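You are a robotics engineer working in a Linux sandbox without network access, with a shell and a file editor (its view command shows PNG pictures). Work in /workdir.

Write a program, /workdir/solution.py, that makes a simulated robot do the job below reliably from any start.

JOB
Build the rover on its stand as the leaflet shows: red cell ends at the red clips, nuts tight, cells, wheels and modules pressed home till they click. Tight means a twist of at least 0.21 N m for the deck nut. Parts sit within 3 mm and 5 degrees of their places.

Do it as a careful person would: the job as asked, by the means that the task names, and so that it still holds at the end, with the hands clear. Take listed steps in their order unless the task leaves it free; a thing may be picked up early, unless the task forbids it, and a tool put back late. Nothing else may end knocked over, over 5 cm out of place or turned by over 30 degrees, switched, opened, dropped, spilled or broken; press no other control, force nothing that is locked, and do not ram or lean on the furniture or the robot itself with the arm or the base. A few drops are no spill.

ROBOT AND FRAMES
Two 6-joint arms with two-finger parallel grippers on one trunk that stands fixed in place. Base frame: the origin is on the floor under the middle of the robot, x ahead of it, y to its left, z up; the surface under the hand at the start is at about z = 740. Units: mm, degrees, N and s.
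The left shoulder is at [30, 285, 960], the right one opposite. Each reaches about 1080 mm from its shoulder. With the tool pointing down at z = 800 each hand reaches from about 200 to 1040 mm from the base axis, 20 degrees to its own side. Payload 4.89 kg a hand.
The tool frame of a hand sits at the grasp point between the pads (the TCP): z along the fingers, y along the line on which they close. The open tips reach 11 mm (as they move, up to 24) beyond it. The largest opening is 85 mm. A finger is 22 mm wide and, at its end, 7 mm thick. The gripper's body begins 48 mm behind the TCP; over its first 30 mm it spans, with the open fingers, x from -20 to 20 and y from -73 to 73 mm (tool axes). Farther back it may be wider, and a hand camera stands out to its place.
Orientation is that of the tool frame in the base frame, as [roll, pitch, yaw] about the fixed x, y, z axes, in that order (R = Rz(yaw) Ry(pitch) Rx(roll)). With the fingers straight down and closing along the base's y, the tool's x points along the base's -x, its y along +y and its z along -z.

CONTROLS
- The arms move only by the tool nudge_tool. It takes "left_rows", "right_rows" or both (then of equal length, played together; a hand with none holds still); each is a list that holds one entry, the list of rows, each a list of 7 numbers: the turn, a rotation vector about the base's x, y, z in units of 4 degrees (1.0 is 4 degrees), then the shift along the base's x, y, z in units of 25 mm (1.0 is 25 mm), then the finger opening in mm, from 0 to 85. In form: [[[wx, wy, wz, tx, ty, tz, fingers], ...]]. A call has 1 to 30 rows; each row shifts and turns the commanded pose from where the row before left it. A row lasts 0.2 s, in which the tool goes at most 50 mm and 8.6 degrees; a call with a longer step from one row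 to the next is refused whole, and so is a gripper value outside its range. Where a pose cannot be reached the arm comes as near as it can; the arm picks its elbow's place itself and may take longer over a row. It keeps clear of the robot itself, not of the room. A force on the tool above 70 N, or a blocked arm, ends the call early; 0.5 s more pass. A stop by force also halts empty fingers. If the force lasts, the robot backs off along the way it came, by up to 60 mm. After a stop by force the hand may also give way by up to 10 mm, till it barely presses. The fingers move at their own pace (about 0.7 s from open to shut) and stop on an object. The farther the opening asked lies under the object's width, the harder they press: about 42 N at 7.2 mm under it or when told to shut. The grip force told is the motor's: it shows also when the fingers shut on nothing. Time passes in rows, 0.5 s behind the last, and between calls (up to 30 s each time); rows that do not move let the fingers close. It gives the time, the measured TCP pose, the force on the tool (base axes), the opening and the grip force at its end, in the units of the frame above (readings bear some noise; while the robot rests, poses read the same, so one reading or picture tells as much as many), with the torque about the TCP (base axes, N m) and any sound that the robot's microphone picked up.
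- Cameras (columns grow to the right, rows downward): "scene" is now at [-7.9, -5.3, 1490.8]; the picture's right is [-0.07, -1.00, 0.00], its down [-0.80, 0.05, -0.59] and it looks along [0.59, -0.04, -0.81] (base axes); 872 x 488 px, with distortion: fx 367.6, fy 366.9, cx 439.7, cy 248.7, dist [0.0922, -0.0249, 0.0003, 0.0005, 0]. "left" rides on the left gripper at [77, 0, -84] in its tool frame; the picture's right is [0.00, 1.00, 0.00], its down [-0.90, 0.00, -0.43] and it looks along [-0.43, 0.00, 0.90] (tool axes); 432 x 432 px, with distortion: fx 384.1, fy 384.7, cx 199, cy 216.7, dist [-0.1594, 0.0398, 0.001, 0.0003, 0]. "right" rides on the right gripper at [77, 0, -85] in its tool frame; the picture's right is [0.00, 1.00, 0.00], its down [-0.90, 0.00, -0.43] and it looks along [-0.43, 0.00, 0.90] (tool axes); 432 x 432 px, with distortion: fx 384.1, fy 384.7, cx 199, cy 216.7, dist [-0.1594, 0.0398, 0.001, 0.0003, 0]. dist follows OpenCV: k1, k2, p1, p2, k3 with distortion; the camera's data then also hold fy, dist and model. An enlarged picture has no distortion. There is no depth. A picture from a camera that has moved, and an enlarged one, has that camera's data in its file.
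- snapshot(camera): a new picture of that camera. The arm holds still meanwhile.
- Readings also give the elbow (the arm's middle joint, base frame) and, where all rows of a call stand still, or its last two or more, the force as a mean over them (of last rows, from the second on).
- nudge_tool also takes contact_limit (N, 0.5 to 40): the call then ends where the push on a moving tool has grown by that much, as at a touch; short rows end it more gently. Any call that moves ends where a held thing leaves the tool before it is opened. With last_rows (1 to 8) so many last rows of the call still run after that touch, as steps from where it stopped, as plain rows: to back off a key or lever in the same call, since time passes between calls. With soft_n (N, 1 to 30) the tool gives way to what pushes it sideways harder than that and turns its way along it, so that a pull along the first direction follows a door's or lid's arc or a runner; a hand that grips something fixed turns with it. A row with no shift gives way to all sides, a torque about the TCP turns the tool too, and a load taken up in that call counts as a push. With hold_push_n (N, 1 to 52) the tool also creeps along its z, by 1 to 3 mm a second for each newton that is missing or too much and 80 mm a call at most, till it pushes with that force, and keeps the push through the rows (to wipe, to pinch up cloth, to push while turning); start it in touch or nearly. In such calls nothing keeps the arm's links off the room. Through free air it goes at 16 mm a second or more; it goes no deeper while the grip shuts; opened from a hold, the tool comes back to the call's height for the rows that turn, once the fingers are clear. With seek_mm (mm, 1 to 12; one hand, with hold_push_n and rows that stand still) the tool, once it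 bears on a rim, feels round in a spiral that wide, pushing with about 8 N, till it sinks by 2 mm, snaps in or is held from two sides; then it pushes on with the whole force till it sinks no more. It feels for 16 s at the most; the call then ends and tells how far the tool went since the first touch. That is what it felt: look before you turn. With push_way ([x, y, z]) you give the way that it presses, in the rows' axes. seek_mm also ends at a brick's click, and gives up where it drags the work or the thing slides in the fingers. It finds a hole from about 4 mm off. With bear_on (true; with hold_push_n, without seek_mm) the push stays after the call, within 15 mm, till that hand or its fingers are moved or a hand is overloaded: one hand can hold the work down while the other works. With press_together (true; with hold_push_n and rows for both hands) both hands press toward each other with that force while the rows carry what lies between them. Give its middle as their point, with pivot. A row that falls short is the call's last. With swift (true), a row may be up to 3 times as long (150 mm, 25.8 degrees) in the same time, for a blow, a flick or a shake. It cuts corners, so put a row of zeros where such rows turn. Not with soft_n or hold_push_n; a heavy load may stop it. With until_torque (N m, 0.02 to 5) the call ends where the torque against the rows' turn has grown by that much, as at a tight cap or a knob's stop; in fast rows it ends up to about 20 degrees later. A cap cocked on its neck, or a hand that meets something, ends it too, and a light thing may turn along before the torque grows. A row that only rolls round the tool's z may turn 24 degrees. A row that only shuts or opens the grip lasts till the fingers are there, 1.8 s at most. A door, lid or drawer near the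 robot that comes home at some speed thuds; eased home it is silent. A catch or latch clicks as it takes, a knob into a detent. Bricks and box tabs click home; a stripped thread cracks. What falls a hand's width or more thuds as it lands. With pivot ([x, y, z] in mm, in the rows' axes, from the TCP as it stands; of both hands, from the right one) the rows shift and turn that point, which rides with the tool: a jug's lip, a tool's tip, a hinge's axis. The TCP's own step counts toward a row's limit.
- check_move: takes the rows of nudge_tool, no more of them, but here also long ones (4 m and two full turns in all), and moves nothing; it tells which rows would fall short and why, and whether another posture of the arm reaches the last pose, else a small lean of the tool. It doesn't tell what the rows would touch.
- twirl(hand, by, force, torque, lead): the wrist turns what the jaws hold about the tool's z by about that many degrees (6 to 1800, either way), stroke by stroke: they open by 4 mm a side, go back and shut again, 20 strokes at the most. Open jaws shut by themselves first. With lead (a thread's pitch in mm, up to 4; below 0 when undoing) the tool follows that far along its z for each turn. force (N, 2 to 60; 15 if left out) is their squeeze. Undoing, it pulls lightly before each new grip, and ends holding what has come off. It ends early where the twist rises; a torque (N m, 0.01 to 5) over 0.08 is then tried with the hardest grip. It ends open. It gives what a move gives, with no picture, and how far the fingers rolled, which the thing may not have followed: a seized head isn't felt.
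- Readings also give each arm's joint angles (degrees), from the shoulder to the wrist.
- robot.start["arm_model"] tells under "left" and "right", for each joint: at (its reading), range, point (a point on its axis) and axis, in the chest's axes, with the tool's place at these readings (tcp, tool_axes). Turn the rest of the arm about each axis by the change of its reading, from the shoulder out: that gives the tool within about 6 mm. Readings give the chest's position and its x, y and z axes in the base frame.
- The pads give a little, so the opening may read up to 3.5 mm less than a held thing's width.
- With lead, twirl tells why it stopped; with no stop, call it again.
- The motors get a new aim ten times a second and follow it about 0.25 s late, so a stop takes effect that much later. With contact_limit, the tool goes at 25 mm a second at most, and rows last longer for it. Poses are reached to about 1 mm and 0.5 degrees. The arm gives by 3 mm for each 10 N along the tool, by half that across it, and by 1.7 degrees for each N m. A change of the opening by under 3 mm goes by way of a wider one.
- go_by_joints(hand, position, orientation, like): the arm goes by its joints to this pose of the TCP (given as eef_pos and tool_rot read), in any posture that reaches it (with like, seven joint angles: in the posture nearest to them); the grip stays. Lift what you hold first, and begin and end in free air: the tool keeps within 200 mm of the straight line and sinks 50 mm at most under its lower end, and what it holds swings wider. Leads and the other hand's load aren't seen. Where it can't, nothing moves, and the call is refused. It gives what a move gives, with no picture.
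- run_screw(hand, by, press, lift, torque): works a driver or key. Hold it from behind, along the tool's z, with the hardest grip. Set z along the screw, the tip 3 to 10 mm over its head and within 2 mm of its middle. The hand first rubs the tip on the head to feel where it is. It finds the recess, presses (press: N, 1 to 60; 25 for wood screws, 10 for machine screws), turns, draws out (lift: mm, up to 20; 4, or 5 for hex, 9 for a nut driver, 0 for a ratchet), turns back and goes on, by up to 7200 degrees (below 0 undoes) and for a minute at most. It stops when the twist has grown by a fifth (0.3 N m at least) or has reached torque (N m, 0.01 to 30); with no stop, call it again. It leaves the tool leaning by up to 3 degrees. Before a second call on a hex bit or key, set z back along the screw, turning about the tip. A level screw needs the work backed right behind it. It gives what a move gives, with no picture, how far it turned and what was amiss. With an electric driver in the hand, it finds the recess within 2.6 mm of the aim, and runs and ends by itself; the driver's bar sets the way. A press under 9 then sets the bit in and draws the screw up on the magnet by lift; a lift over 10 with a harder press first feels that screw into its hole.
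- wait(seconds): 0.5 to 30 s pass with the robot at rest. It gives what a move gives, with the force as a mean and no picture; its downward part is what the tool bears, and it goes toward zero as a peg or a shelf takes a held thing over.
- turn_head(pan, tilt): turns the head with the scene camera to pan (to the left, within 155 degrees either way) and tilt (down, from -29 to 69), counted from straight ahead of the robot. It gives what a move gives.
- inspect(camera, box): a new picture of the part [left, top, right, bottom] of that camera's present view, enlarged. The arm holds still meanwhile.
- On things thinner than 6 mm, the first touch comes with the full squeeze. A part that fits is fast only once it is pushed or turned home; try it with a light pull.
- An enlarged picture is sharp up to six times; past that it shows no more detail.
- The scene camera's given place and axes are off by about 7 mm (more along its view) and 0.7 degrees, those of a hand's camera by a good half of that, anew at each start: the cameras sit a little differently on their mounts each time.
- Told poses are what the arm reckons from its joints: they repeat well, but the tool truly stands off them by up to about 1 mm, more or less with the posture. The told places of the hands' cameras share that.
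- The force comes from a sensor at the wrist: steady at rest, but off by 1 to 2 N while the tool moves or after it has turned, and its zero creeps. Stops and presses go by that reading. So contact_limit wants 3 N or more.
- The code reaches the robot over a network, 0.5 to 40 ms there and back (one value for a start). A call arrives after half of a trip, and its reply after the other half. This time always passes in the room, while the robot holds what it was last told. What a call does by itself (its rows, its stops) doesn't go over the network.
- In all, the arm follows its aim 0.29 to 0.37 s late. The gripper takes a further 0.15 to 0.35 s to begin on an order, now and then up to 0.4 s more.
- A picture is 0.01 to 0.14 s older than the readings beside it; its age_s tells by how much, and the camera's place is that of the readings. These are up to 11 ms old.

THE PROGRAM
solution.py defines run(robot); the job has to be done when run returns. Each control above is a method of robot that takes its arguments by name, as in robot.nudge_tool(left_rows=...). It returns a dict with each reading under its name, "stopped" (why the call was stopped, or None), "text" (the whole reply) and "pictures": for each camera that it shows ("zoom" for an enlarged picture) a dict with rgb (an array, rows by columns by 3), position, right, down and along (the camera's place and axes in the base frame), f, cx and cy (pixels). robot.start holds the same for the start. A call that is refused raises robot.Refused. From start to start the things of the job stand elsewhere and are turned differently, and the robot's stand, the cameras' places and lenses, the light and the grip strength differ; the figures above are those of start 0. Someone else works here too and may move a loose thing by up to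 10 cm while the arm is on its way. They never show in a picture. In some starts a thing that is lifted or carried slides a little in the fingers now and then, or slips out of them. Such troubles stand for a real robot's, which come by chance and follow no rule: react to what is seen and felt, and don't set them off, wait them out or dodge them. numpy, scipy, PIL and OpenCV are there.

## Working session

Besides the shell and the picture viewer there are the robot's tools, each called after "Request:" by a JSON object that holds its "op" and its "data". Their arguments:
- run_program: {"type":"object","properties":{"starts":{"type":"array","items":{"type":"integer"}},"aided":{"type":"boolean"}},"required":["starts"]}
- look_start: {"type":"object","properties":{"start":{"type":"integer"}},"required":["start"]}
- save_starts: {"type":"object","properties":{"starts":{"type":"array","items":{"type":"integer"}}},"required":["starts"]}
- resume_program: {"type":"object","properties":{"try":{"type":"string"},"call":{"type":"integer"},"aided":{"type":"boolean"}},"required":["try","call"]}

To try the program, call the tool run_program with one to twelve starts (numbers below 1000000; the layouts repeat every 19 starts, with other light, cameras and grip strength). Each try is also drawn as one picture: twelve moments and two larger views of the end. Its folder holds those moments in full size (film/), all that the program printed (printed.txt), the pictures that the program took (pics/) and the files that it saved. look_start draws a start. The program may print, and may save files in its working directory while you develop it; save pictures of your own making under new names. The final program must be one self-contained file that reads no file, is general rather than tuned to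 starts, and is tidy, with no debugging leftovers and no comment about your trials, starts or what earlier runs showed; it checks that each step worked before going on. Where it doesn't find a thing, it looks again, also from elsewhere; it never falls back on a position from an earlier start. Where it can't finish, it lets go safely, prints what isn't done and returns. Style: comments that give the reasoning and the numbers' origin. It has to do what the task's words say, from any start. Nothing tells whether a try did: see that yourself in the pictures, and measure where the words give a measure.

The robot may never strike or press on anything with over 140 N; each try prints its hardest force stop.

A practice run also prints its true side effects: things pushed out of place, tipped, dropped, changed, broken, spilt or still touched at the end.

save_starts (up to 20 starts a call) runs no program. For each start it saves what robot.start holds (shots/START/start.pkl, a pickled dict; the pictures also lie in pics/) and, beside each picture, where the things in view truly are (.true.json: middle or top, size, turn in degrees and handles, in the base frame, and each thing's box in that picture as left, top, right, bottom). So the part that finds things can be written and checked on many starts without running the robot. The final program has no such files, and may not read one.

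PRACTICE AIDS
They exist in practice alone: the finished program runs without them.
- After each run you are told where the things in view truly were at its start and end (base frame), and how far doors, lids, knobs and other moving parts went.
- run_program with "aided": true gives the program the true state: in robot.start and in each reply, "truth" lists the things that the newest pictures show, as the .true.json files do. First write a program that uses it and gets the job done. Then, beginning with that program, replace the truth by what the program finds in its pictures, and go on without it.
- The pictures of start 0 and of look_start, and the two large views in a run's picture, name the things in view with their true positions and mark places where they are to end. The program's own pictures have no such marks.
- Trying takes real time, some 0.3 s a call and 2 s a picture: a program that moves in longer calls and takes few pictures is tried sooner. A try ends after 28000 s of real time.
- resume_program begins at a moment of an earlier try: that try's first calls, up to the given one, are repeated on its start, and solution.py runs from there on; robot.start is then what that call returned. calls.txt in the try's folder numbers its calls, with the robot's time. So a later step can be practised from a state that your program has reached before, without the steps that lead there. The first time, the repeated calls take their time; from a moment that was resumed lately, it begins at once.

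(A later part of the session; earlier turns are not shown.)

View /workdir/tmp/v.png

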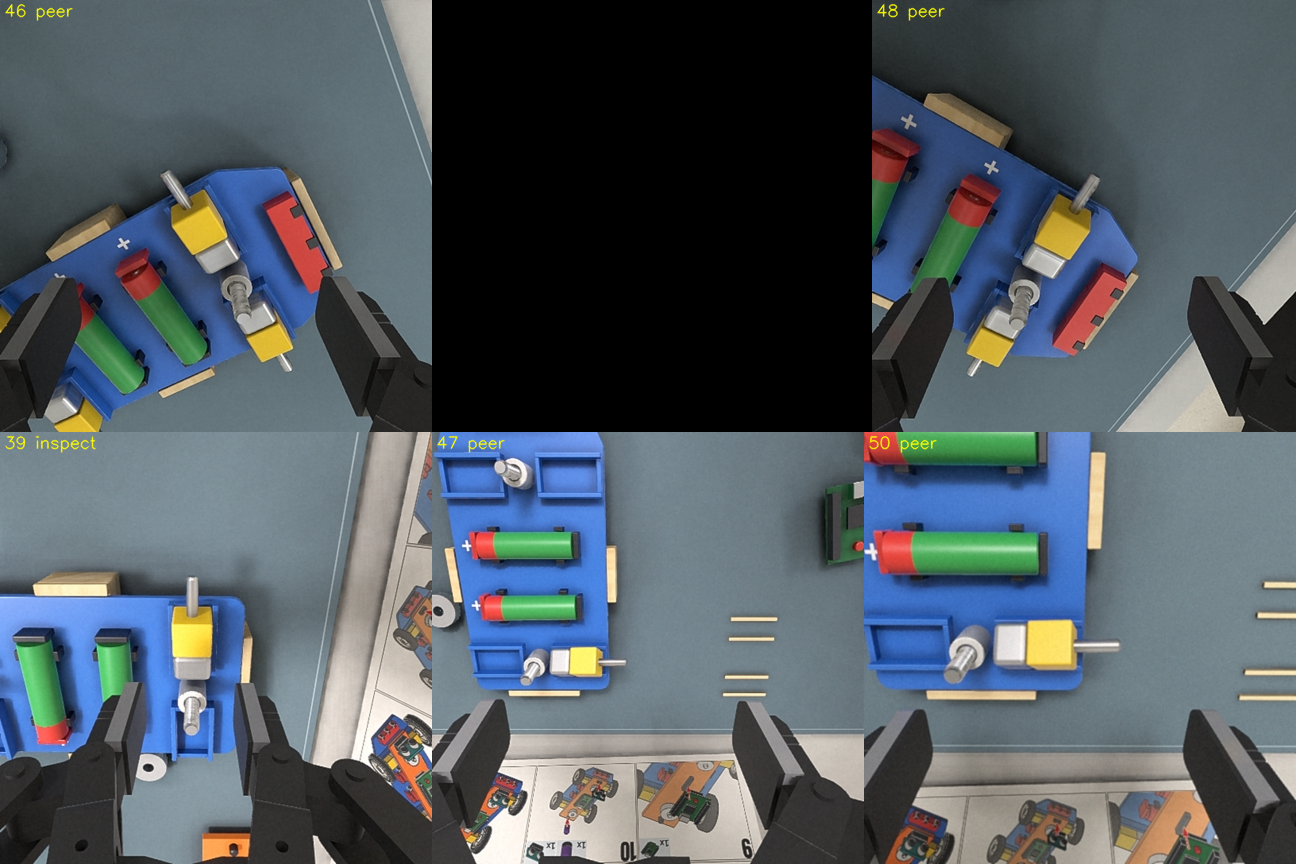

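```bash
cd /workdir; wc -l src/*.py; cat src/00_head.py; cat src/40_arm.py
```

```text
   205 src/00_head.py
   149 src/10_models.py
   358 src/20_vision.py
   234 src/30_bench.py
   202 src/40_arm.py
   213 src/50_plan.py
   582 src/60_build.py
  1943 total
"""Build the rover on its stand, step by step as the leaflet shows.

Every part is modelled as a few boxes and cylinders.  The same models serve to find a part in a
picture, to measure how it sits in the fingers, to choose a grasp that hits nothing and to check
that it is home.  Lengths are in mm, angles in degrees, forces in N; poses are 4 x 4 matrices.
"""
import copy
import functools
import itertools

import cv2
import numpy as np
from scipy import fft
from scipy.spatial.transform import Rotation


# ---------------------------------------------------------------------------------- geometry

EX, EY, EZ = np.eye(3)


def unit(v):
    return v / np.maximum(np.linalg.norm(v, axis=-1, keepdims=True), 1e-12)


def turn(vector):
    """The rotation matrix of a rotation vector in degrees."""
    return cv2.Rodrigues(np.radians(np.asarray(vector, float)))[0]


def turn_vector(rotation):
    return Rotation.from_matrix(rotation).as_rotvec(degrees=True)


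def angle_between(a, b):
    return float(np.degrees(np.arctan2(np.linalg.norm(np.cross(a, b)), np.dot(a, b))))


def swing(a, b):
    """The shortest rotation that takes direction a to direction b."""
    return turn(unit(np.cross(a, b)) * angle_between(a, b))


def frame(place=(0, 0, 0), rotation=np.eye(3)):
    pose = np.eye(4)
    pose[:3, :3], pose[:3, 3] = rotation, place
    return pose


def inverse(pose):
    return frame(-pose[:3, :3].T @ pose[:3, 3], pose[:3, :3].T)


def apply(pose, points):
    points = np.asarray(points, float)
    return (pose[:3, :3] @ points.reshape(-1, 3).T + pose[:3, 3:]).T.reshape(points.shape)


def shifted(pose, shift):
    return frame(pose[:3, 3] + shift, pose[:3, :3])


def twisted(pose, twist):
    """The pose turned about its own origin and shifted; twist = (turn, shift) in its own axes."""
    return pose @ frame(twist[3:], turn(twist[:3]))


def twist_between(a, b):
    step = inverse(a) @ b
    return np.r_[turn_vector(step[:3, :3]), step[:3, 3]]


def ramp(x, low, high):
    """0 at low, 1 at high, straight in between (high may be the smaller one)."""
    return np.clip((x - low) / (high - low), 0, 1)


# Paints.  METAL mirrors its surroundings and a HOLE shows what lies behind, so neither has a
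# colour of its own; HAND marks the gripper, which only hides things.
(BLUE, RED, ORANGE, YELLOW, GREEN, TEAL, PURPLE, BLACK, WHITE, WOOD,
 METAL, HOLE, HAND, NOTHING) = range(14)


BOX_EDGES = [(axis, np.insert(signs, axis, 0)) for axis in range(3) for signs in itertools.product((-1, 1), (-1, 1))]


class Solid:
    """A union of painted boxes and cylinders (a cylinder's axis is its own z)."""

    def __init__(self, poses, halves, rounds, paints):
        self.poses, self.halves = np.array(poses, float), np.array(halves, float)
        self.rounds, self.paints = np.array(rounds, bool), np.array(paints, int)

    def __add__(self, other):
        if not isinstance(other, Solid):                # the zero of an empty sum
            return self
        return Solid(*(np.concatenate([a, b]) for a, b in zip(self.columns(), other.columns())))

    __radd__ = __add__

    def __len__(self):
        return len(self.paints)

    def columns(self):
        return self.poses, self.halves, self.rounds, self.paints

    def at(self, pose):
        return Solid(pose @ self.poses, self.halves, self.rounds, self.paints)

    def only(self, keep):
        return Solid(*(column[keep] for column in self.columns()))

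    def local(self, vectors):
        """These vectors in each piece's own axes: an array of pieces x 3 x vectors."""
        axes = self.poses[:, :3, :3].transpose(0, 2, 1).reshape(-1, 3)
        return (np.float32(axes) @ np.float32(vectors).T).reshape(len(self), 3, len(vectors))

    def centres(self, origin):
        """Where each piece lies as seen from the origin, in its own axes."""
        return np.float32(self.poses[:, :3, :3].transpose(0, 2, 1) @ (self.poses[:, :3, 3] - origin)[..., None])

    def distances(self, points):
        """Signed distance of each point (columns) from each piece (rows)."""
        local, r = self.local(points) - self.centres(0), self.rounds
        local[r, 0] = np.sqrt(local[r, 0] ** 2 + local[r, 1] ** 2)
        out = np.abs(local) - np.float32(self.halves)[..., None]
        out[r, 1] = -1e3
        return np.sqrt((np.maximum(out, 0) ** 2).sum(1)) + np.minimum(out.max(1), 0)

    def near(self, point, reach):
        return self.only(self.distances(np.array([point], float))[:, 0] < reach)

    def cast(self, eye, rays):
        """For each unit ray from the eye: how far it gets, and the piece it hits (-1: none)."""
        centre, way, r = self.centres(eye), self.local(rays), self.rounds
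        way[np.abs(way) < 1e-7] = 1e-7
        halves = np.float32(self.halves)[..., None]
        middle, half = centre / way, halves / np.abs(way)       # where it is between each pair of faces
        (cx, cy), (wx, wy) = centre[r, :2].transpose(1, 0, 2), way[r, :2].transpose(1, 0, 2)
        square = wx * wx + wy * wy
        chord = (halves[r, 0] ** 2 - (cx * wy - cy * wx) ** 2 / square) / square
        middle[r, 0] = middle[r, 1] = (cx * wx + cy * wy) / square
        half[r, 0] = half[r, 1] = np.sign(chord) * np.sqrt(np.abs(chord))
        enter, leave = (middle - half).max(1), (middle + half).min(1)
        enter[(enter >= leave) | (enter < 0)] = np.inf
        depth = enter.min(0)
        return depth, np.where(np.isfinite(depth), (enter == depth).argmax(0), -1)

    def edges(self, eye, gap):
        """Points a gap apart on all edges and outlines, their tangents and their pieces."""
        found = []
        for k, (pose, half, is_round, _) in enumerate(zip(*self.columns())):
            lines = []
            if is_round:
                angles = np.linspace(0, 2 * np.pi, max(12, int(2 * np.pi * half[0] / gap)), False)
                ring = np.stack([np.cos(angles), np.sin(angles), 0 * angles], 1)
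                view = apply(inverse(pose), eye)
                for end in (-1, 1) if half[2] > 0.2 else (1,):
                    found.append((pose, k, ring * half[0] + EZ * end * half[2], ring[:, [1, 0, 2]] * (-1, 1, 0)))
                if np.hypot(*view[:2]) > half[0]:
                    for side in (-1, 1):
                        a = np.arctan2(view[1], view[0]) + side * np.arccos(half[0] / np.hypot(*view[:2]))
                        lines.append((2, half[0] * np.array([np.cos(a), np.sin(a), 0])))
            else:
                lines = [(axis, half * signs) for axis, signs in BOX_EDGES]
            for axis, middle in lines:
                length = 2 * half[axis] - 1.4           # corners are rounded, so stay off them
                if length > 0:
                    count = int(length / gap) + 1
                    along = (np.arange(count) + 0.5 - count / 2) * length / count
                    way = np.tile(np.eye(3)[axis], (count, 1))
                    found.append((pose, k, middle + along[:, None] * way, way))
        return (np.concatenate([apply(pose, p) for pose, _, p, _ in found]),
                np.concatenate([t @ pose[:3, :3].T for pose, _, _, t in found]),
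                np.concatenate([np.full(len(p), k) for _, k, p, _ in found]))

    def skin(self, gap):
        """Points about a gap apart all over the surface."""
        found = []
        for pose, half, is_round, _ in zip(*self.columns()):
            grid = np.stack(np.meshgrid(*(np.linspace(-1, 1, int(2 * h / gap) + 2) for h in half)), -1)
            grid = grid[np.abs(grid).max(-1) == 1]
            if is_round:
                grid[:, :2] = unit(grid[:, :2]) * np.abs(grid[:, :2]).max(1, keepdims=True)
            found.append(apply(pose, grid * half))
        points = np.concatenate(found)
        return points[self.distances(points).min(0) > -0.5]


def box(x, y, z, paint):
    """A box from its three ranges; a single number stands for a range about zero."""
    low, high = np.array([(-r, r) if np.isscalar(r) else sorted(r) for r in (x, y, z)], float).T
    return Solid([frame((low + high) / 2)], [(high - low) / 2], [False], [paint])


def rod(start, end, radius, paint):
    start, end = np.array(start, float), np.array(end, float)
    way = unit(end - start)
    rotation = swing(EZ, way if way[2] >= 0 else -way)
    return Solid([frame((start + end) / 2, rotation)],
                 [(radius, radius, np.linalg.norm(end - start) / 2)], [True], [paint])


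def post(z, radius, paint, x=0, y=0):
    return rod((x, y, z[0]), (x, y, z[1]), radius, paint)


# ------------------------------------------------------------------------------------ the arms

DOWN = np.diag([-1.0, 1.0, -1.0])       # fingers straight down, camera on the robot's side


class Trouble(Exception):
    """A step did not go as planned."""


def pointing(yaw=0, tilt=0):
    """The tool pointing down, turned by yaw and then tilted so as to raise its camera."""
    return turn(EZ * yaw) @ DOWN @ turn(EY * tilt)


def upright(pose):
    """The nearest rotation in which the tool points straight down."""
    return swing(pose[:3, 2], -EZ) @ pose[:3, :3]


def between(start, goal, step, long_way=False):
    """Poses on the straight way from start to goal, at most step mm and 8 degrees apart."""
    lean = turn_vector(swing(start[:3, 2], goal[:3, 2]))
    roll = turn_vector((turn(lean) @ start[:3, :3]).T @ goal[:3, :3])[2]
    roll -= long_way * np.copysign(360, roll)
    shift = goal[:3, 3] - start[:3, 3]
    count = int(max(np.linalg.norm(shift) / step, (np.linalg.norm(lean) + abs(roll)) / 8)) + 1
    return [frame(start[:3, 3] + share * shift, turn(lean * share) @ start[:3, :3] @ turn(EZ * roll * share))
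            for share in np.arange(1, count + 1) / count]


class Arm:
    """One arm with its gripper and camera."""

    JOINTS = [0, 1, 3, 4, 5, 6]         # the readings have a seventh entry that never moves

    def __init__(self, robot, side, readings):
        self.robot, self.side, self.readings = robot, side, readings
        self.sign = 1 if side == 'left' else -1
        self.opening, self.load, self.clicked = 85, None, False
        self.other = self.aside = self.parked = None    # the other arm; this one's waiting pose, and its body there
        self.mount, self.gains = np.eye(4), np.ones(3)
        self.camera = inverse(self.pose) @ View(robot.start['pictures'][side]).told
        model = robot.start['arm_model'][side]
        chest = frame(robot.start['chest position'], np.array(robot.start['chest axes']).T)
        self.zero, self.range = (np.array(model[key])[self.JOINTS] for key in ('at', 'range'))
        self.points = apply(chest, np.array(model['point'])[self.JOINTS])
        self.axes = unit(np.array(model['axis'])[self.JOINTS] @ chest[:3, :3].T)
        self.tool = chest @ frame(model['tcp'], np.array(model['tool_axes']).T)

    @property
    def pose(self):
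        angles = self.readings[self.side + '_tool_rot']
        return frame(self.readings[self.side + '_eef_pos'], Rotation.from_euler('xyz', angles, degrees=True).as_matrix())

    @property
    def joints(self):
        return np.array(self.readings[self.side + '_joint angles'])[self.JOINTS]

    @property
    def width(self):
        return self.readings[self.side + '_width']

    @property
    def force(self):
        return np.array(self.readings[self.side + '_contact_force'])

    def chain(self, joints):
        """The tool's pose at these joint angles, with a point on each joint's axis and that axis."""
        rotation, shift, points, axes = np.eye(3), np.zeros(3), [], []
        for point, axis, angle in zip(self.points, self.axes, joints - self.zero):
            points.append(rotation @ point + shift)
            axes.append(rotation @ axis)
            rotation = rotation @ turn(axis * angle)
            shift = points[-1] - rotation @ point
        return frame(shift, rotation) @ self.tool, np.array(points), np.array(axes)

    def leeway(self, joints):
        """How many degrees more than is needed they keep from the stops, and from a straight elbow or wrist."""
        room = np.minimum(joints - self.range[:, 0], self.range[:, 1] - joints) - (3, 3, 7, 3, 3, 3)
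        return min(*room, 70 - abs(abs(joints[4]) - 90))

    def solve(self, goal, joints=None, spare=0):
        """Joint angles with that leeway for a pose, near the given ones or in the usual posture; or None."""
        fresh = joints is None
        if fresh:
            roll = turn_vector(self.tool[:3, :3].T @ swing(goal[:3, 2], self.tool[:3, 2]) @ goal[:3, :3])[2]
            joints = self.zero + np.eye(6)[5] * roll * np.sign(self.axes[5] @ self.tool[:3, 2])
        for _ in range(30):
            pose, points, axes = self.chain(joints)
            # A radian counts as 300 mm; the damping keeps the steps small near full stretch.
            error = np.r_[goal[:3, 3] - pose[:3, 3], 300 * np.radians(turn_vector(goal[:3, :3] @ pose[:3, :3].T))]
            if np.linalg.norm(error) < 0.5:
                if fresh:
                    joints[5] = (joints[5] + 180) % 360 - 180
                return joints if self.leeway(joints) > spare else None
            jacobian = np.vstack([np.cross(axes, pose[:3, 3] - points).T, 300 * axes.T])
            step = np.degrees(jacobian.T @ np.linalg.solve(jacobian @ jacobian.T + 25 * np.eye(6), error))
            joints = joints + step * min(1, 20 / np.abs(step).max())
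        return None

    def links(self, joints):
        """Points along the forearm and the wrist, which are about 55 mm in radius."""
        points = self.chain(joints)[1]
        return np.concatenate([np.linspace(a, b, 4) for a, b in zip(points[2:4], points[3:5])])

    def body(self, joints):
        """The arm and the hand as rods thick enough to take in their housings and the camera."""
        pose, points, _ = self.chain(joints)
        points = [*points[1:], apply(pose, 20 * EZ)]
        return sum(rod(a, b, 95, HAND) for a, b in zip(points, points[1:]) if np.linalg.norm(b - a) > 1)

    def clears(self, joints, obstacles, neighbour):
        """Whether the links keep off the obstacles, and links and hand off the other arm's body."""
        pose, links = self.chain(joints)[0], self.links(joints)
        hand = apply(pose, np.outer((0, -80, -160), EZ))
        return obstacles.distances(links).min() > 65 and neighbour.distances(np.r_[links, hand]).min() > 100

    def route(self, start, goal, joints, step=40):
        """A straight way that the joints can follow, as (pose, joint angles) pairs, or None.

        The wrist turns less than a full circle, so it may have to roll the long way round.
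        """
        for long_way in (False, True):
            found, angles = [], joints
            for pose in between(start, goal, step, long_way):
                angles = self.solve(pose, angles, min(0, self.leeway(joints) - 2))
                if angles is None:
                    break
                found.append((pose, angles))
            else:
                return found
        return None

    def call(self, control, **arguments):
        reply = getattr(self.robot, control)(**arguments)
        self.readings.update(reply)
        self.clicked |= any(line.startswith('heard') and ('snap' in line or 'click' in line)
                            for line in reply['text'].splitlines())
        return reply

    def play(self, poses, **options):
        """Go through these poses; give the reason if the move ended early."""
        poses = [self.pose, *poses]
        rows = [[*map(float, turn_vector(b[:3, :3] @ a[:3, :3].T) / 4), *map(float, (b[:3, 3] - a[:3, 3]) / 25),
                 float(self.opening)] for a, b in zip(poses, poses[1:])]
        for first in range(0, len(rows), 30):
            stopped = self.call('nudge_tool', **{self.side + '_rows': [rows[first:first + 30]]}, **options)['stopped']
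            if stopped:
                return stopped
        return None

    def follow(self, poses, **options):
        """Go through these poses in free air."""
        for _ in range(2):
            stopped = self.play([*poses, poses[-1]], **options)
            if stopped:
                raise Trouble(f'the {self.side} arm was stopped: {stopped}')
            error = twist_between(self.pose, poses[-1])
            if np.linalg.norm(error[3:]) < 12 and np.linalg.norm(error[:3]) < 4:
                return
            # Rows count from the commanded pose, which is off the real one if the hand began by bearing on something.
            poses, options = between(self.pose, poses[-1], 10), {'contact_limit': 8}
        raise Trouble(f'the {self.side} arm fell short of its aim')

    def line(self, goal, step=25):
        self.follow(between(self.pose, goal, step))

    def trim(self, goal, tolerance=0.2):
        """Go to a pose nearby and take out what the arm's sag leaves over."""
        for _ in range(4):
            error = twist_between(self.pose, goal)
            if np.linalg.norm(error[3:]) < tolerance and np.linalg.norm(error[:3]) < tolerance:
                break
            self.line(goal, 10)

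    def feel(self, goal, limit=4, step=4):
        """Go slowly toward a pose; give whether something was touched on the way."""
        return self.play(between(self.pose, goal, step), contact_limit=limit) is not None

    def press(self, way, force, **options):
        """Push along a way with that force for 1.6 s, then take the load off.

        The arm gives by about 0.25 mm for each N, and would lunge that far when the fingers open.
        """
        self.play([self.pose] * 8, hold_push_n=force, push_way=way.tolist(), **options)
        self.play([shifted(self.pose, 0.25 * min(0, self.force @ way) * way)] * 2)

    def grip(self, opening):
        self.opening = float(np.clip(opening, 0, 85))
        self.play([self.pose] * 2)

    def look(self):
        """A view through the hand's camera; an enlargement of the whole picture has no distortion."""
        rows, columns = self.robot.start['pictures'][self.side]['rgb'].shape[:2]
        picture = self.robot.inspect(camera=self.side, box=[0, 0, columns, rows])['pictures']['zoom']
        return View(picture, self.mount, self.gains, fingers(np.clip(self.width, 0, 85)).at(self.pose))

    def facing(self, point, distance, rotation):
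        """The pose with that rotation from which the camera sees the point in its middle."""
        return frame(point - rotation @ apply(self.camera, EZ * distance), rotation)
```

```bash
cd /workdir; cat src/10_models.py; cat src/50_plan.py
```

```text
# ------------------------------------------------------------------------------------ the kit
# All sizes were measured on the kit itself.  The rover's frame has its origin on top of the
# chassis plate, midway between the studs, with x to the rear and y to the left.  A part's own
# frame has the rover's axes once it is fitted.

MAT_Z, TABLE_Z = -31, -41
PLATE_HEIGHT = 740 - TABLE_Z        # first guess, from the table's height; a touch settles it
STUD_X, CELL_X, POCKET_Y = 66, 22, 31.3
STUD_TOP, DECK_Z, DECK_TOP = 44, 20, 26
WALL = 9.8                          # the height of a pocket's walls, but for the low one under the shaft


def chassis_model():
    model = (box((-84, 95), 55, (-5, 0), BLUE) + box((-115, -84), 39.5, (-5, 0), BLUE)
             + box((-108.2, -102.2), 12, (0, 6.3), BLACK))
    for a, b in itertools.product((-1, 1), (-1, 1)):
        if a > 0:                                       # the nose's slanted sides
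            model += box(17, (0, -b * 13), (-5, 0), BLUE).at(frame((-99.3, b * 47.4, 0), turn(EZ * b * 26)))
        model += box((a * CELL_X - 8.8, a * CELL_X + 8.8), (b * 33.4, b * 37), (0, 12.5), RED if b < 0 else BLACK)
        pocket = box(10.4, (-b * 21.2, -b * 18.4), (0, WALL), BLUE) + box(10.4, (b * 18.4, b * 21.2), (0, 5.8), BLUE)
        for c in (-1, 1):
            model += box((a * CELL_X + c * 9.6, a * CELL_X + c * 12.4), (b * 20.1, b * 25.9), (0, 8.5), BLACK)
            pocket += box((c * 10.4, c * 13.2), 21.2, (0, WALL), BLUE)
        model += pocket.at(frame((a * STUD_X, b * POCKET_Y, 0)))
    for x in (-STUD_X, STUD_X):
        model += post((0, 20.5), 4, BLUE, x) + post((20.5, STUD_TOP - 1), 4, WHITE, x)
    return model


CHASSIS = chassis_model()
STAND = (box((-121, 101), 30, (MAT_Z, -5), WOOD) + box(20, 61.5, (MAT_Z, -5), WOOD)
         + box((-121, -115.5), 30, (-5, -1), WOOD) + box((95.5, 101), 30, (-5, -1), WOOD)
         + box(20, (55.5, 61.5), (-5, -1), WOOD) + box(20, (-61.5, -55.5), (-5, -1), WOOD))
# The mat is a loose board that carries the stand, and wooden strips for the cells and the deck.
# Walls and a shelf close in the table behind and at both ends.
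MAT = box((-200, 160), 430, (TABLE_Z, MAT_Z), NOTHING)
FLOOR = (box(900, 1200, (TABLE_Z - 30, TABLE_Z), NOTHING) + MAT + box((500, 900), 1200, 2000, NOTHING)
         + sum(box(900, (side * 740, side * 1200), 2000, NOTHING) for side in (1, -1))
         + sum(box((x - 1.5, x + 1.5), (160, 200), (MAT_Z, MAT_Z + 3), WOOD) for x in (41, 59, 96, 114))
         + sum(box((68, 132), (y - 4, y + 4), (MAT_Z, MAT_Z + 8), WOOD) for y in (-235, -305)))
# The leaflet is an A3 board that leans back; its frame's origin is the middle of its foot.
LEAFLET = box((0, 5), 211, (0, 300), WHITE)
LEAFLET_LEAN, LEAFLET_COLUMNS, LEAFLET_ROWS = 30, (-202, -101, 0, 101, 202), (5, 95, 184.5, 272.5)


def spins(axis, count):
    return [frame(rotation=turn(axis * 360 * k / count)) for k in range(count)]


def both_ends(z, radius, paint):
    return post((z - 0.02, z), radius, paint) + post((-z, 0.02 - z), radius, paint)


class Kind:
    """One kind of part.

    key is the paint that gives it away.  ups are its axes that may point up as it lies, the
    usual one first.  axis is the one it is round about, if any, and twins are the turns that
    leave it unchanged.  Each grip is (point, closing direction, width, and the most and the least
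    that the fingertips may reach past the point), the best grip first.
    """

    def __init__(self, name, count, solid, key, ups, grips, axis=None, twins=(np.eye(4),)):
        self.name, self.count, self.solid, self.key = name, count, solid, key
        self.ups, self.grips, self.axis, self.twins = ups, grips, axis, np.array(twins)
        self.paints = np.unique(np.where(solid.paints == METAL, WHITE, solid.paints))
        self.ends_differ = len(twins) < 48
        self.skin = solid.skin(3)
        self.middle = (self.skin.min(0) + self.skin.max(0)) / 2
        self.radius = np.linalg.norm(self.skin - self.middle, axis=1).max()

    def resting(self, up, yaw, spot):
        """The pose with that axis up, its middle over the spot and its lowest point level with it."""
        rotation = turn(EZ * yaw) @ (swing(up, EZ) if up[2] > -1 else turn(EX * 180))
        middle = rotation @ self.middle
        return frame(spot - np.array([middle[0], middle[1], (self.skin @ rotation[2]).min()]), rotation)


FLIPS = spins(EX, 2)
SPACER = Kind('spacer', 2, post((-9.95, 9.95), 8, WHITE) + both_ends(10, 4.4, HOLE), WHITE, (EZ, EX),
              [((0, 0, 5), EY, 16, 6, 3), ((0, 0, 0), EY, 16, 6, 2), ((0, 0, 0), EZ, 20, 6, 3)], EZ,
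              [s @ f for f in FLIPS for s in spins(EZ, 24)])
NUT = Kind('nut', 2, post((-6.9, 6.9), 13.8, METAL) + both_ends(6.95, 13.8, WHITE) + both_ends(7, 4.35, HOLE),
           WHITE, (EZ, EX), [((0, 0, 2), EY, 28, 4, 0)], EZ, [s @ f for f in FLIPS for s in spins(EZ, 24)])
WHEEL = Kind('wheel', 4, post((-7, 7), 27.7, BLACK) + post((-7.9, 7.9), 24, BLACK)
             + both_ends(7.95, 20.3, WHITE) + both_ends(8, 3.2, HOLE), BLACK, (EZ, EX),
             [((0, 0, 0), EY, 56, 6, 0)], EZ, [s @ f for f in FLIPS for s in spins(EZ, 24)])
CELL = Kind('cell', 2, rod((0, -20, 0), (0, 32.2, 0), 9, GREEN) + rod((0, -32.2, 0), (0, -20, 0), 9, RED),
            GREEN, (EZ,), [((0, y, 0), EX, 18, 6, 3) for y in (0, 7, -7, 20, -20)] + [((0, 0, 0), EY, 65, 6, 0)], EY, spins(EY, 24))
MOTOR = Kind('motor', 4, box(10, (-3, 18), 10, YELLOW) + box(9.5, (-18, -3), 9.5, METAL)
             + rod((0, 18, 0), (0, 39, 0), 2.9, METAL), YELLOW, (EZ, EY),
             [((0, 2, 4), EX, 20, 7, 2)], twins=spins(EY, 4))
LINE = Kind('line sensor', 1, box(7.5, 28, (0, 10.7), RED)
            + sum(box((-8.4, -3), (y - 3, y + 3), (2.5, 11.4), BLACK) for y in (-20, 0, 20)),
            RED, (EZ, EX, -EX, -EZ), [((0, 0, 6), EY, 56, 3, 0)] + [((0, y, 6), EX, 16, 3, 0) for y in (0, 18, -18)])
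DECK = Kind('deck', 1, box(103, 27, (0, 5.6), ORANGE) + box((-97, -91), 9, (5.6, 12.2), BLACK)
            + box(16, 2.9, (5.6, 12.2), BLACK) + post((5.6, 12.2), 4, BLACK, 94)
            + sum(post((5.6, 5.65), 4.5, HOLE, x) for x in (-STUD_X, STUD_X)), ORANGE, (EZ,),
            [((x, 0, 3), EY, 54, 6, 1) for x in (0, 30, -30, 60, -60)])
BOARD = Kind('controller', 1, box(27.8, 21.8, (11, 13.5), GREEN) + box(21, 13, (0, 11), BLACK)
             + box(24, (16.2, 21.8), (13.5, 21), BLACK) + box(24, (-21.8, -16.2), (13.5, 21), BLACK)
             + box((-4, 12), 8, (13.5, 16), BLACK) + box((17.2, 28), 6.9, (13.5, 20), METAL)
             + box((17.2, 28), 6.9, (20, 20.05), WHITE) + post((13.5, 17.5), 3.5, RED, -17.8),
             GREEN, (EZ, -EZ, EY, -EY), [((0, 0, 15), EY, 44, 8, 2), ((0, 0, 13), EX, 56, 6, 2)])
SONAR = Kind('sonar', 1, box((1, 5), 22.8, (11.5, 33.8), TEAL) + box(7.3, 15.9, (0, 10.7), BLACK)
             + sum(rod((-7.8, y, 23), (1, y, 23), 7.8, METAL) + rod((-7.85, y, 23), (-7.8, y, 23), 6.7, BLACK)
                   for y in (-13, 13)),
             TEAL, (EZ, -EX, EX), [((3, 0, 23), EY, 46, 8, 2), ((-1.4, 0, 23), EX, 13, 6, 2)])
BEACON = Kind('beacon', 1, post((0, 7.4), 7.8, BLACK) + post((7.4, 22), 8, PURPLE) + post((22, 24.3), 7.2, PURPLE)
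              + post((24.3, 25.6), 5, PURPLE), PURPLE, (EZ, EX), [((0, 0, 14), EY, 16, 8, 2), ((0, 0, 12.8), EZ, 26, 6, 3)],
              EZ, spins(EZ, 24))
PLATE = Kind('chassis', 1, CHASSIS, BLUE, (EZ,), [])
# Parts with a telling colour come first: once found, they can't be taken for a plain one.
KINDS = (DECK, MOTOR, CELL, BOARD, LINE, SONAR, BEACON, WHEEL, NUT, SPACER)


def fingertip(width):
    """How far the tips reach past the TCP: they swing on 57.5 mm links, 11 mm when wide open."""
    return np.sqrt(57.5 ** 2 - (width / 2 - 5.7) ** 2) - 33.2


def fingers(width):
    """The two fingers in the tool's frame; the first two pieces are their pads."""
    half, tip = width / 2, fingertip(width)

    def link(a, b, across):
        a, b = np.array([0, *a]), np.array([0, *b])
        return box(across, 6, np.linalg.norm(b - a) / 2 + 3, HAND).at(frame((a + b) / 2, swing(EZ, b - a)))

    pad = box(11, (half, half + 7.5), (tip - 37.5, tip), HAND)
    back = box(8.5, (half + 7.5, half + 13), (tip - 40, tip - 6), HAND)
    links = (link((half + 8, tip - 42), (half + 25, tip - 51), 14)
             + link((half + 25, tip - 51), (64 + width / 20, -72 - width / 7), 14)
             + link((half + 7, tip - 45), (13, -77), 19.5))
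    return sum(piece + piece.at(frame(rotation=turn(EZ * 180))) for piece in (pad, back, links))


# The gripper's body, the wrist, the camera and the plug opposite it.
PALM = (box(18, 22, (-92, -50), HAND) + box(20, 42, (-92, -68), HAND) + post((-140, -88), 38, HAND)
        + post((-290, -140), 45, HAND) + box((30, 98), 17, (-125, -79), HAND) + box((-56, -30), 19, (-127, -78), HAND))


@functools.lru_cache(None)
def hand_model(width):
    """The whole hand at that opening, as a solid and as points on its surface."""
    solid = fingers(width)
    return solid + PALM, np.concatenate([solid.only(slice(2)).skin(3.7), solid.only(slice(2, None)).skin(7), PALM.skin(16)])


# ------------------------------------------------------------------------------------ planning

HOVER = 40          # the hand takes its last look this far short of a grasp
PLAY = 7            # the fingers open by this much to let go
AWKWARD = 22        # a plan that costs more slants the hand in a tight spot
BARRED = 100        # a cost that rules a pose out


def clearance(obstacles, width, pose):
    """The least distance, up to 8 mm, between the hand at that pose and the obstacles."""
    solid, skin = hand_model(round(width))
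    obstacles = obstacles.at(inverse(pose))
    near = solid.distances(obstacles.poses[:, :3, 3]).min(0) < np.linalg.norm(obstacles.halves, axis=1) + 8
    return float(obstacles.only(near).distances(skin).min(initial=8))


def lean(pose):
    """How far the fingers point from straight down."""
    return np.degrees(np.arccos(np.clip(-pose[..., 2, 2], -1, 1)))


def turned(poses, other):
    """By how much these poses are turned against another."""
    return np.degrees(np.arccos(np.clip(((poses[..., :3, :3] * other[:3, :3]).sum((-2, -1)) - 1) / 2, -1, 1)))


def backed(pose, distance):
    """The hand drawn back along its fingers."""
    return shifted(pose, -distance * pose[:3, 2])


class Place:
    """Where a part is to go: its pose there, and the way by which it comes in.

    The part starts travel mm short of that pose, and slant is how far the fingers may point off
    the way.  Within catch mm of the pose it may be let go; without a catch it has to click.
    turns are the other poses that would do as well.  Each ledge is (height, direction): a part that
    stops higher than that sits on a wall, and is off along that direction.
    """

    def __init__(self, kind, pose, travel, slant, catch=None, way=-EZ, turns=None, ledges=()):
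        self.kind, self.pose, self.travel, self.slant, self.catch, self.way = kind, pose, travel, slant, catch, way
        self.turns, self.ledges = np.array(kind.twins if turns is None else turns), ledges

    def short(self, pose, distance):
        return shifted(pose, -distance * self.way)

    def at(self, rover):
        return Place(self.kind, rover @ self.pose, self.travel, self.slant, self.catch, rover[:3, :3] @ self.way,
                     self.turns, [(height, rover[:3, :3] @ across) for height, across in self.ledges])


class Plan:
    """A way to take a part and set it in a place: the hand's poses at both ends."""

    def __init__(self, cost, arm, part, place, width, pick, opening, slide, put):
        self.cost, self.arm, self.part, self.place, self.width = cost, arm, part, place, width
        self.pick, self.opening, self.slide, self.put = pick, opening, slide, put
        self.hover = backed(pick, HOVER)
        self.turn = inverse(place.pose) @ put @ inverse(pick) @ part.pose      # which of the place's turns it is

    def fits(self, width):
        """Whether that reading of the opening means the part is held; the pads give up to 3.5 mm."""
        return -4.5 < width - self.width < 2.5


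@functools.lru_cache(None)
def grasps(kind):
    """All different grasps of a kind as (cost, width, the hand's pose in the part's frame)."""
    found = {}
    for rank, (point, closing, width, most, least) in enumerate(kind.grips):
        for side, angle in itertools.product((1, -1), range(0, 360, 15)):
            along = turn(closing * angle) @ (EX if closing[2] else -EZ)
            rotation = np.array([np.cross(side * closing, along), side * closing, along]).T
            # Gripping 6 mm off the pads' middle dodges a neighbour, or gets a tilted pad deeper.
            for offset, reach in itertools.product((0, 6, -6), np.arange(most, least - 0.1, -1.5)):
                pose = frame(point - rotation @ (offset, 0, fingertip(width) - reach), rotation)
                alike = min(tuple(twin.ravel()) for twin in np.round(kind.twins @ pose + 1e-6, 2))
                found.setdefault(alike, (1.5 * min(rank, 3) + abs(offset) / 5 + 0.6 * (most - reach), width, pose))
    return list(found.values())


def cheapest(poses, costs, judge):
    """(cost, pose, ...) for the best of these poses, or None; judge gives (added cost, ...) or None."""
    best = None
    for k in np.argsort(costs):
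        if costs[k] >= (best[0] - 0.3 if best else BARRED):
            break
        verdict = judge(poses[k])
        if verdict and (best is None or costs[k] + verdict[0] < best[0]):
            best = (costs[k] + verdict[0], poses[k], *verdict[1:])
    return best


class Planner:
    """Chooses the arm and the grasp with which a part gets to a place and nothing is hit.

    failed lists the (arm, pose) of grasps that came to nothing; their like is avoided.
    """

    def __init__(self, bench, part, failed=()):
        self.part, self.failed = part, failed
        self.floor, self.things = FLOOR.at(bench.rover), bench.things(but=part)
        self.known = {}

    def once(self, function, *arguments):
        """The function's result, worked out only the first time; the last argument is a pose."""
        key = (function.__name__, *arguments[:-1], arguments[-1].round(2).tobytes())
            self.known[key] = function(*arguments)

    def room(self, width, pose):
        """Clearance from things; the floor's height is well known, so 1.2 mm is ample there."""
        floor = clearance(self.floor, width, pose)
        return floor - 1.2 if floor < 1.2 else clearance(self.things, width, pose)

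    def awkwardness(self, width, poses):
        """The costs of these poses at first sight: upright with the camera toward the robot is best."""
        tips = np.array([(x, y * (width / 2 + 3), fingertip(width), 1) for x in (-11, 11) for y in (-1, 1)])
        corners = (poses @ tips.T)[:, :3].transpose(0, 2, 1).reshape(-1, 3)
        sunk = self.floor.distances(corners).min(0).reshape(-1, 4).min(1) < 1.2
        return np.where(sunk | (lean(poses) > 61), BARRED, (lean(poses) / 20) ** 2 + 0.3 * (1 + poses[:, 0, 0]))

    def reaches(self, arm, poses):
        joints = None
        for pose in poses:
            joints = arm.solve(pose, joints, 6)         # the way there needs some leeway
            if joints is None or not arm.clears(joints, self.floor + self.things, arm.other.parked):
                return False
        return True

    def slide(self, width, pose):
        """The shift along the floor that frees the part from under an overhang, or None."""
        shifts = [np.zeros(3)] + [turn(EZ * a) @ EX * far + 1.5 * EZ for far in (12, 25, 45) for a in range(0, 360, 45)]
        for margin, shift in itertools.product((3, 0.5), shifts):
            least = min(margin, self.once(self.gap, self.part.pose) - 0.3)
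            way = [shift * share for share in (0.5, 1)] + [shift + EZ * z for z in range(4, 60, 4)]
            if (all(self.once(self.gap, shifted(self.part.pose, s)) > least for s in way)
                    and all(clearance(self.things, width, shifted(pose, s)) > 0.5 for s in way[::2])):
                return shift
        return None

    def gap(self, pose):
        return gap(self.things, self.part.kind, pose)

    def approach(self, width, pose):
        """(cost, opening, slide) of coming in to grasp at that pose, or None."""
        options = []
        for spare in (16, 10, 6) if self.room(width, pose) >= 1 else ():
            opening = min(85, width + spare)
            way = [backed(pose, back) for back in (0, 12, 26, HOVER)]
            room = min(self.room(opening, at) for at in way + [shifted(way[-1], z * EZ) for z in (12, 25)])
            if room >= 1:
                options.append((0.3 * (16 - spare) + 1.5 * max(0, 5 - room), opening))
            if room >= 5:
                break
        slide = self.slide(width, pose) if options else None
        return None if slide is None else (*min(options), slide)

    def judge_pick(self, arm, width, pose):
        approach, hover = self.once(self.approach, width, pose), backed(pose, HOVER)
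        if not approach or not self.reaches(arm, (pose, hover, shifted(pose, 90 * EZ))):
            return None
        eye, skin = (hover @ arm.camera)[:3, 3], apply(self.part.pose, self.part.kind.skin[::7])
        hidden = np.mean(self.things.cast(eye, unit(skin - eye))[0] < np.linalg.norm(skin - eye, axis=1) - 3)
        tried = sum(other is arm and turned(pose, before) < 20 and np.linalg.norm(pose[:3, 3] - before[:3, 3]) < 25
                    for other, before in self.failed)
        return approach[0] + 6 * hidden + 4 * tried, *approach[1:]

    def entry(self, width, place, pose):
        """The clearance on the way in to a place, while letting go and on the way out."""
        room = 8
        for opening, at in ((width, pose), (width + PLAY, pose), (width + PLAY, backed(pose, 15)),
                            (width, place.short(pose, place.travel / 2)), (width, place.short(pose, place.travel))):
            room = min(room, self.room(opening, at)) if room >= 1 else room
        return room

    def judge_put(self, arm, width, place, pose):
        room, start = self.once(self.entry, width, place, pose), place.short(pose, place.travel)
        if room < 1 or not self.reaches(arm, (backed(pose, HOVER), pose, start, shifted(start, 60 * EZ))):
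            return None
        # A camera that looks along the way in sees the errors that matter, those across it.
        sight = unit(pose[:3, 3] - (pose @ arm.camera)[:3, 3])
        return (max(0, 3 - room) + 8 * max(0, 0.7 - sight @ place.way),)

    def plan(self, place, arms, hovering=False):
        """The best plan, or None.  A hand that hovers over the part already is turned as little as may be."""
        kind, options, best = self.part.kind, [], None
        drops = (place.pose @ place.turns)[:, 2, 3] - place.pose[2, 3]
        for cost, width, grasp in grasps(kind):
            picks, puts = self.part.pose @ kind.twins @ grasp, place.pose @ place.turns @ grasp
            slanting = puts[:, :3, 2] @ place.way < np.cos(np.radians(place.slant + 1))
            if lean(picks).min() > 61 or slanting.all():
                continue
            pick_costs = self.awkwardness(width, picks) + (turned(picks, arms[0].pose) / 25 if hovering else 0)
            put_costs = self.awkwardness(width, puts) + BARRED * slanting + drops / 3
            for rank, arm in enumerate(arms):
                own = cost + 0.7 * rank + np.linalg.norm(self.part.middle()[:2] - arm.points[0, :2]) / 150
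                options.append((own + pick_costs.min() + put_costs.min(), own, arm, width, grasp,
                                picks, pick_costs, puts, put_costs))
        for least, cost, arm, width, grasp, picks, pick_costs, puts, put_costs in sorted(options, key=lambda o: o[0]):
            if least >= (0.85 * best.cost if best else BARRED):
                break
            if hand_model(round(width))[0].only(slice(2, None)).at(grasp).distances(kind.skin).min() < 0.5:
                continue
            pick = cheapest(picks, pick_costs, lambda pose: self.once(self.judge_pick, arm, width, pose))
            put = pick and cheapest(puts, put_costs, lambda pose: self.judge_put(arm, width, place, pose))
            if put and (best is None or cost + pick[0] + put[0] < best.cost):
                best = Plan(cost + pick[0] + put[0], arm, self.part, place, width, *pick[1:], put[1])
        return best
```

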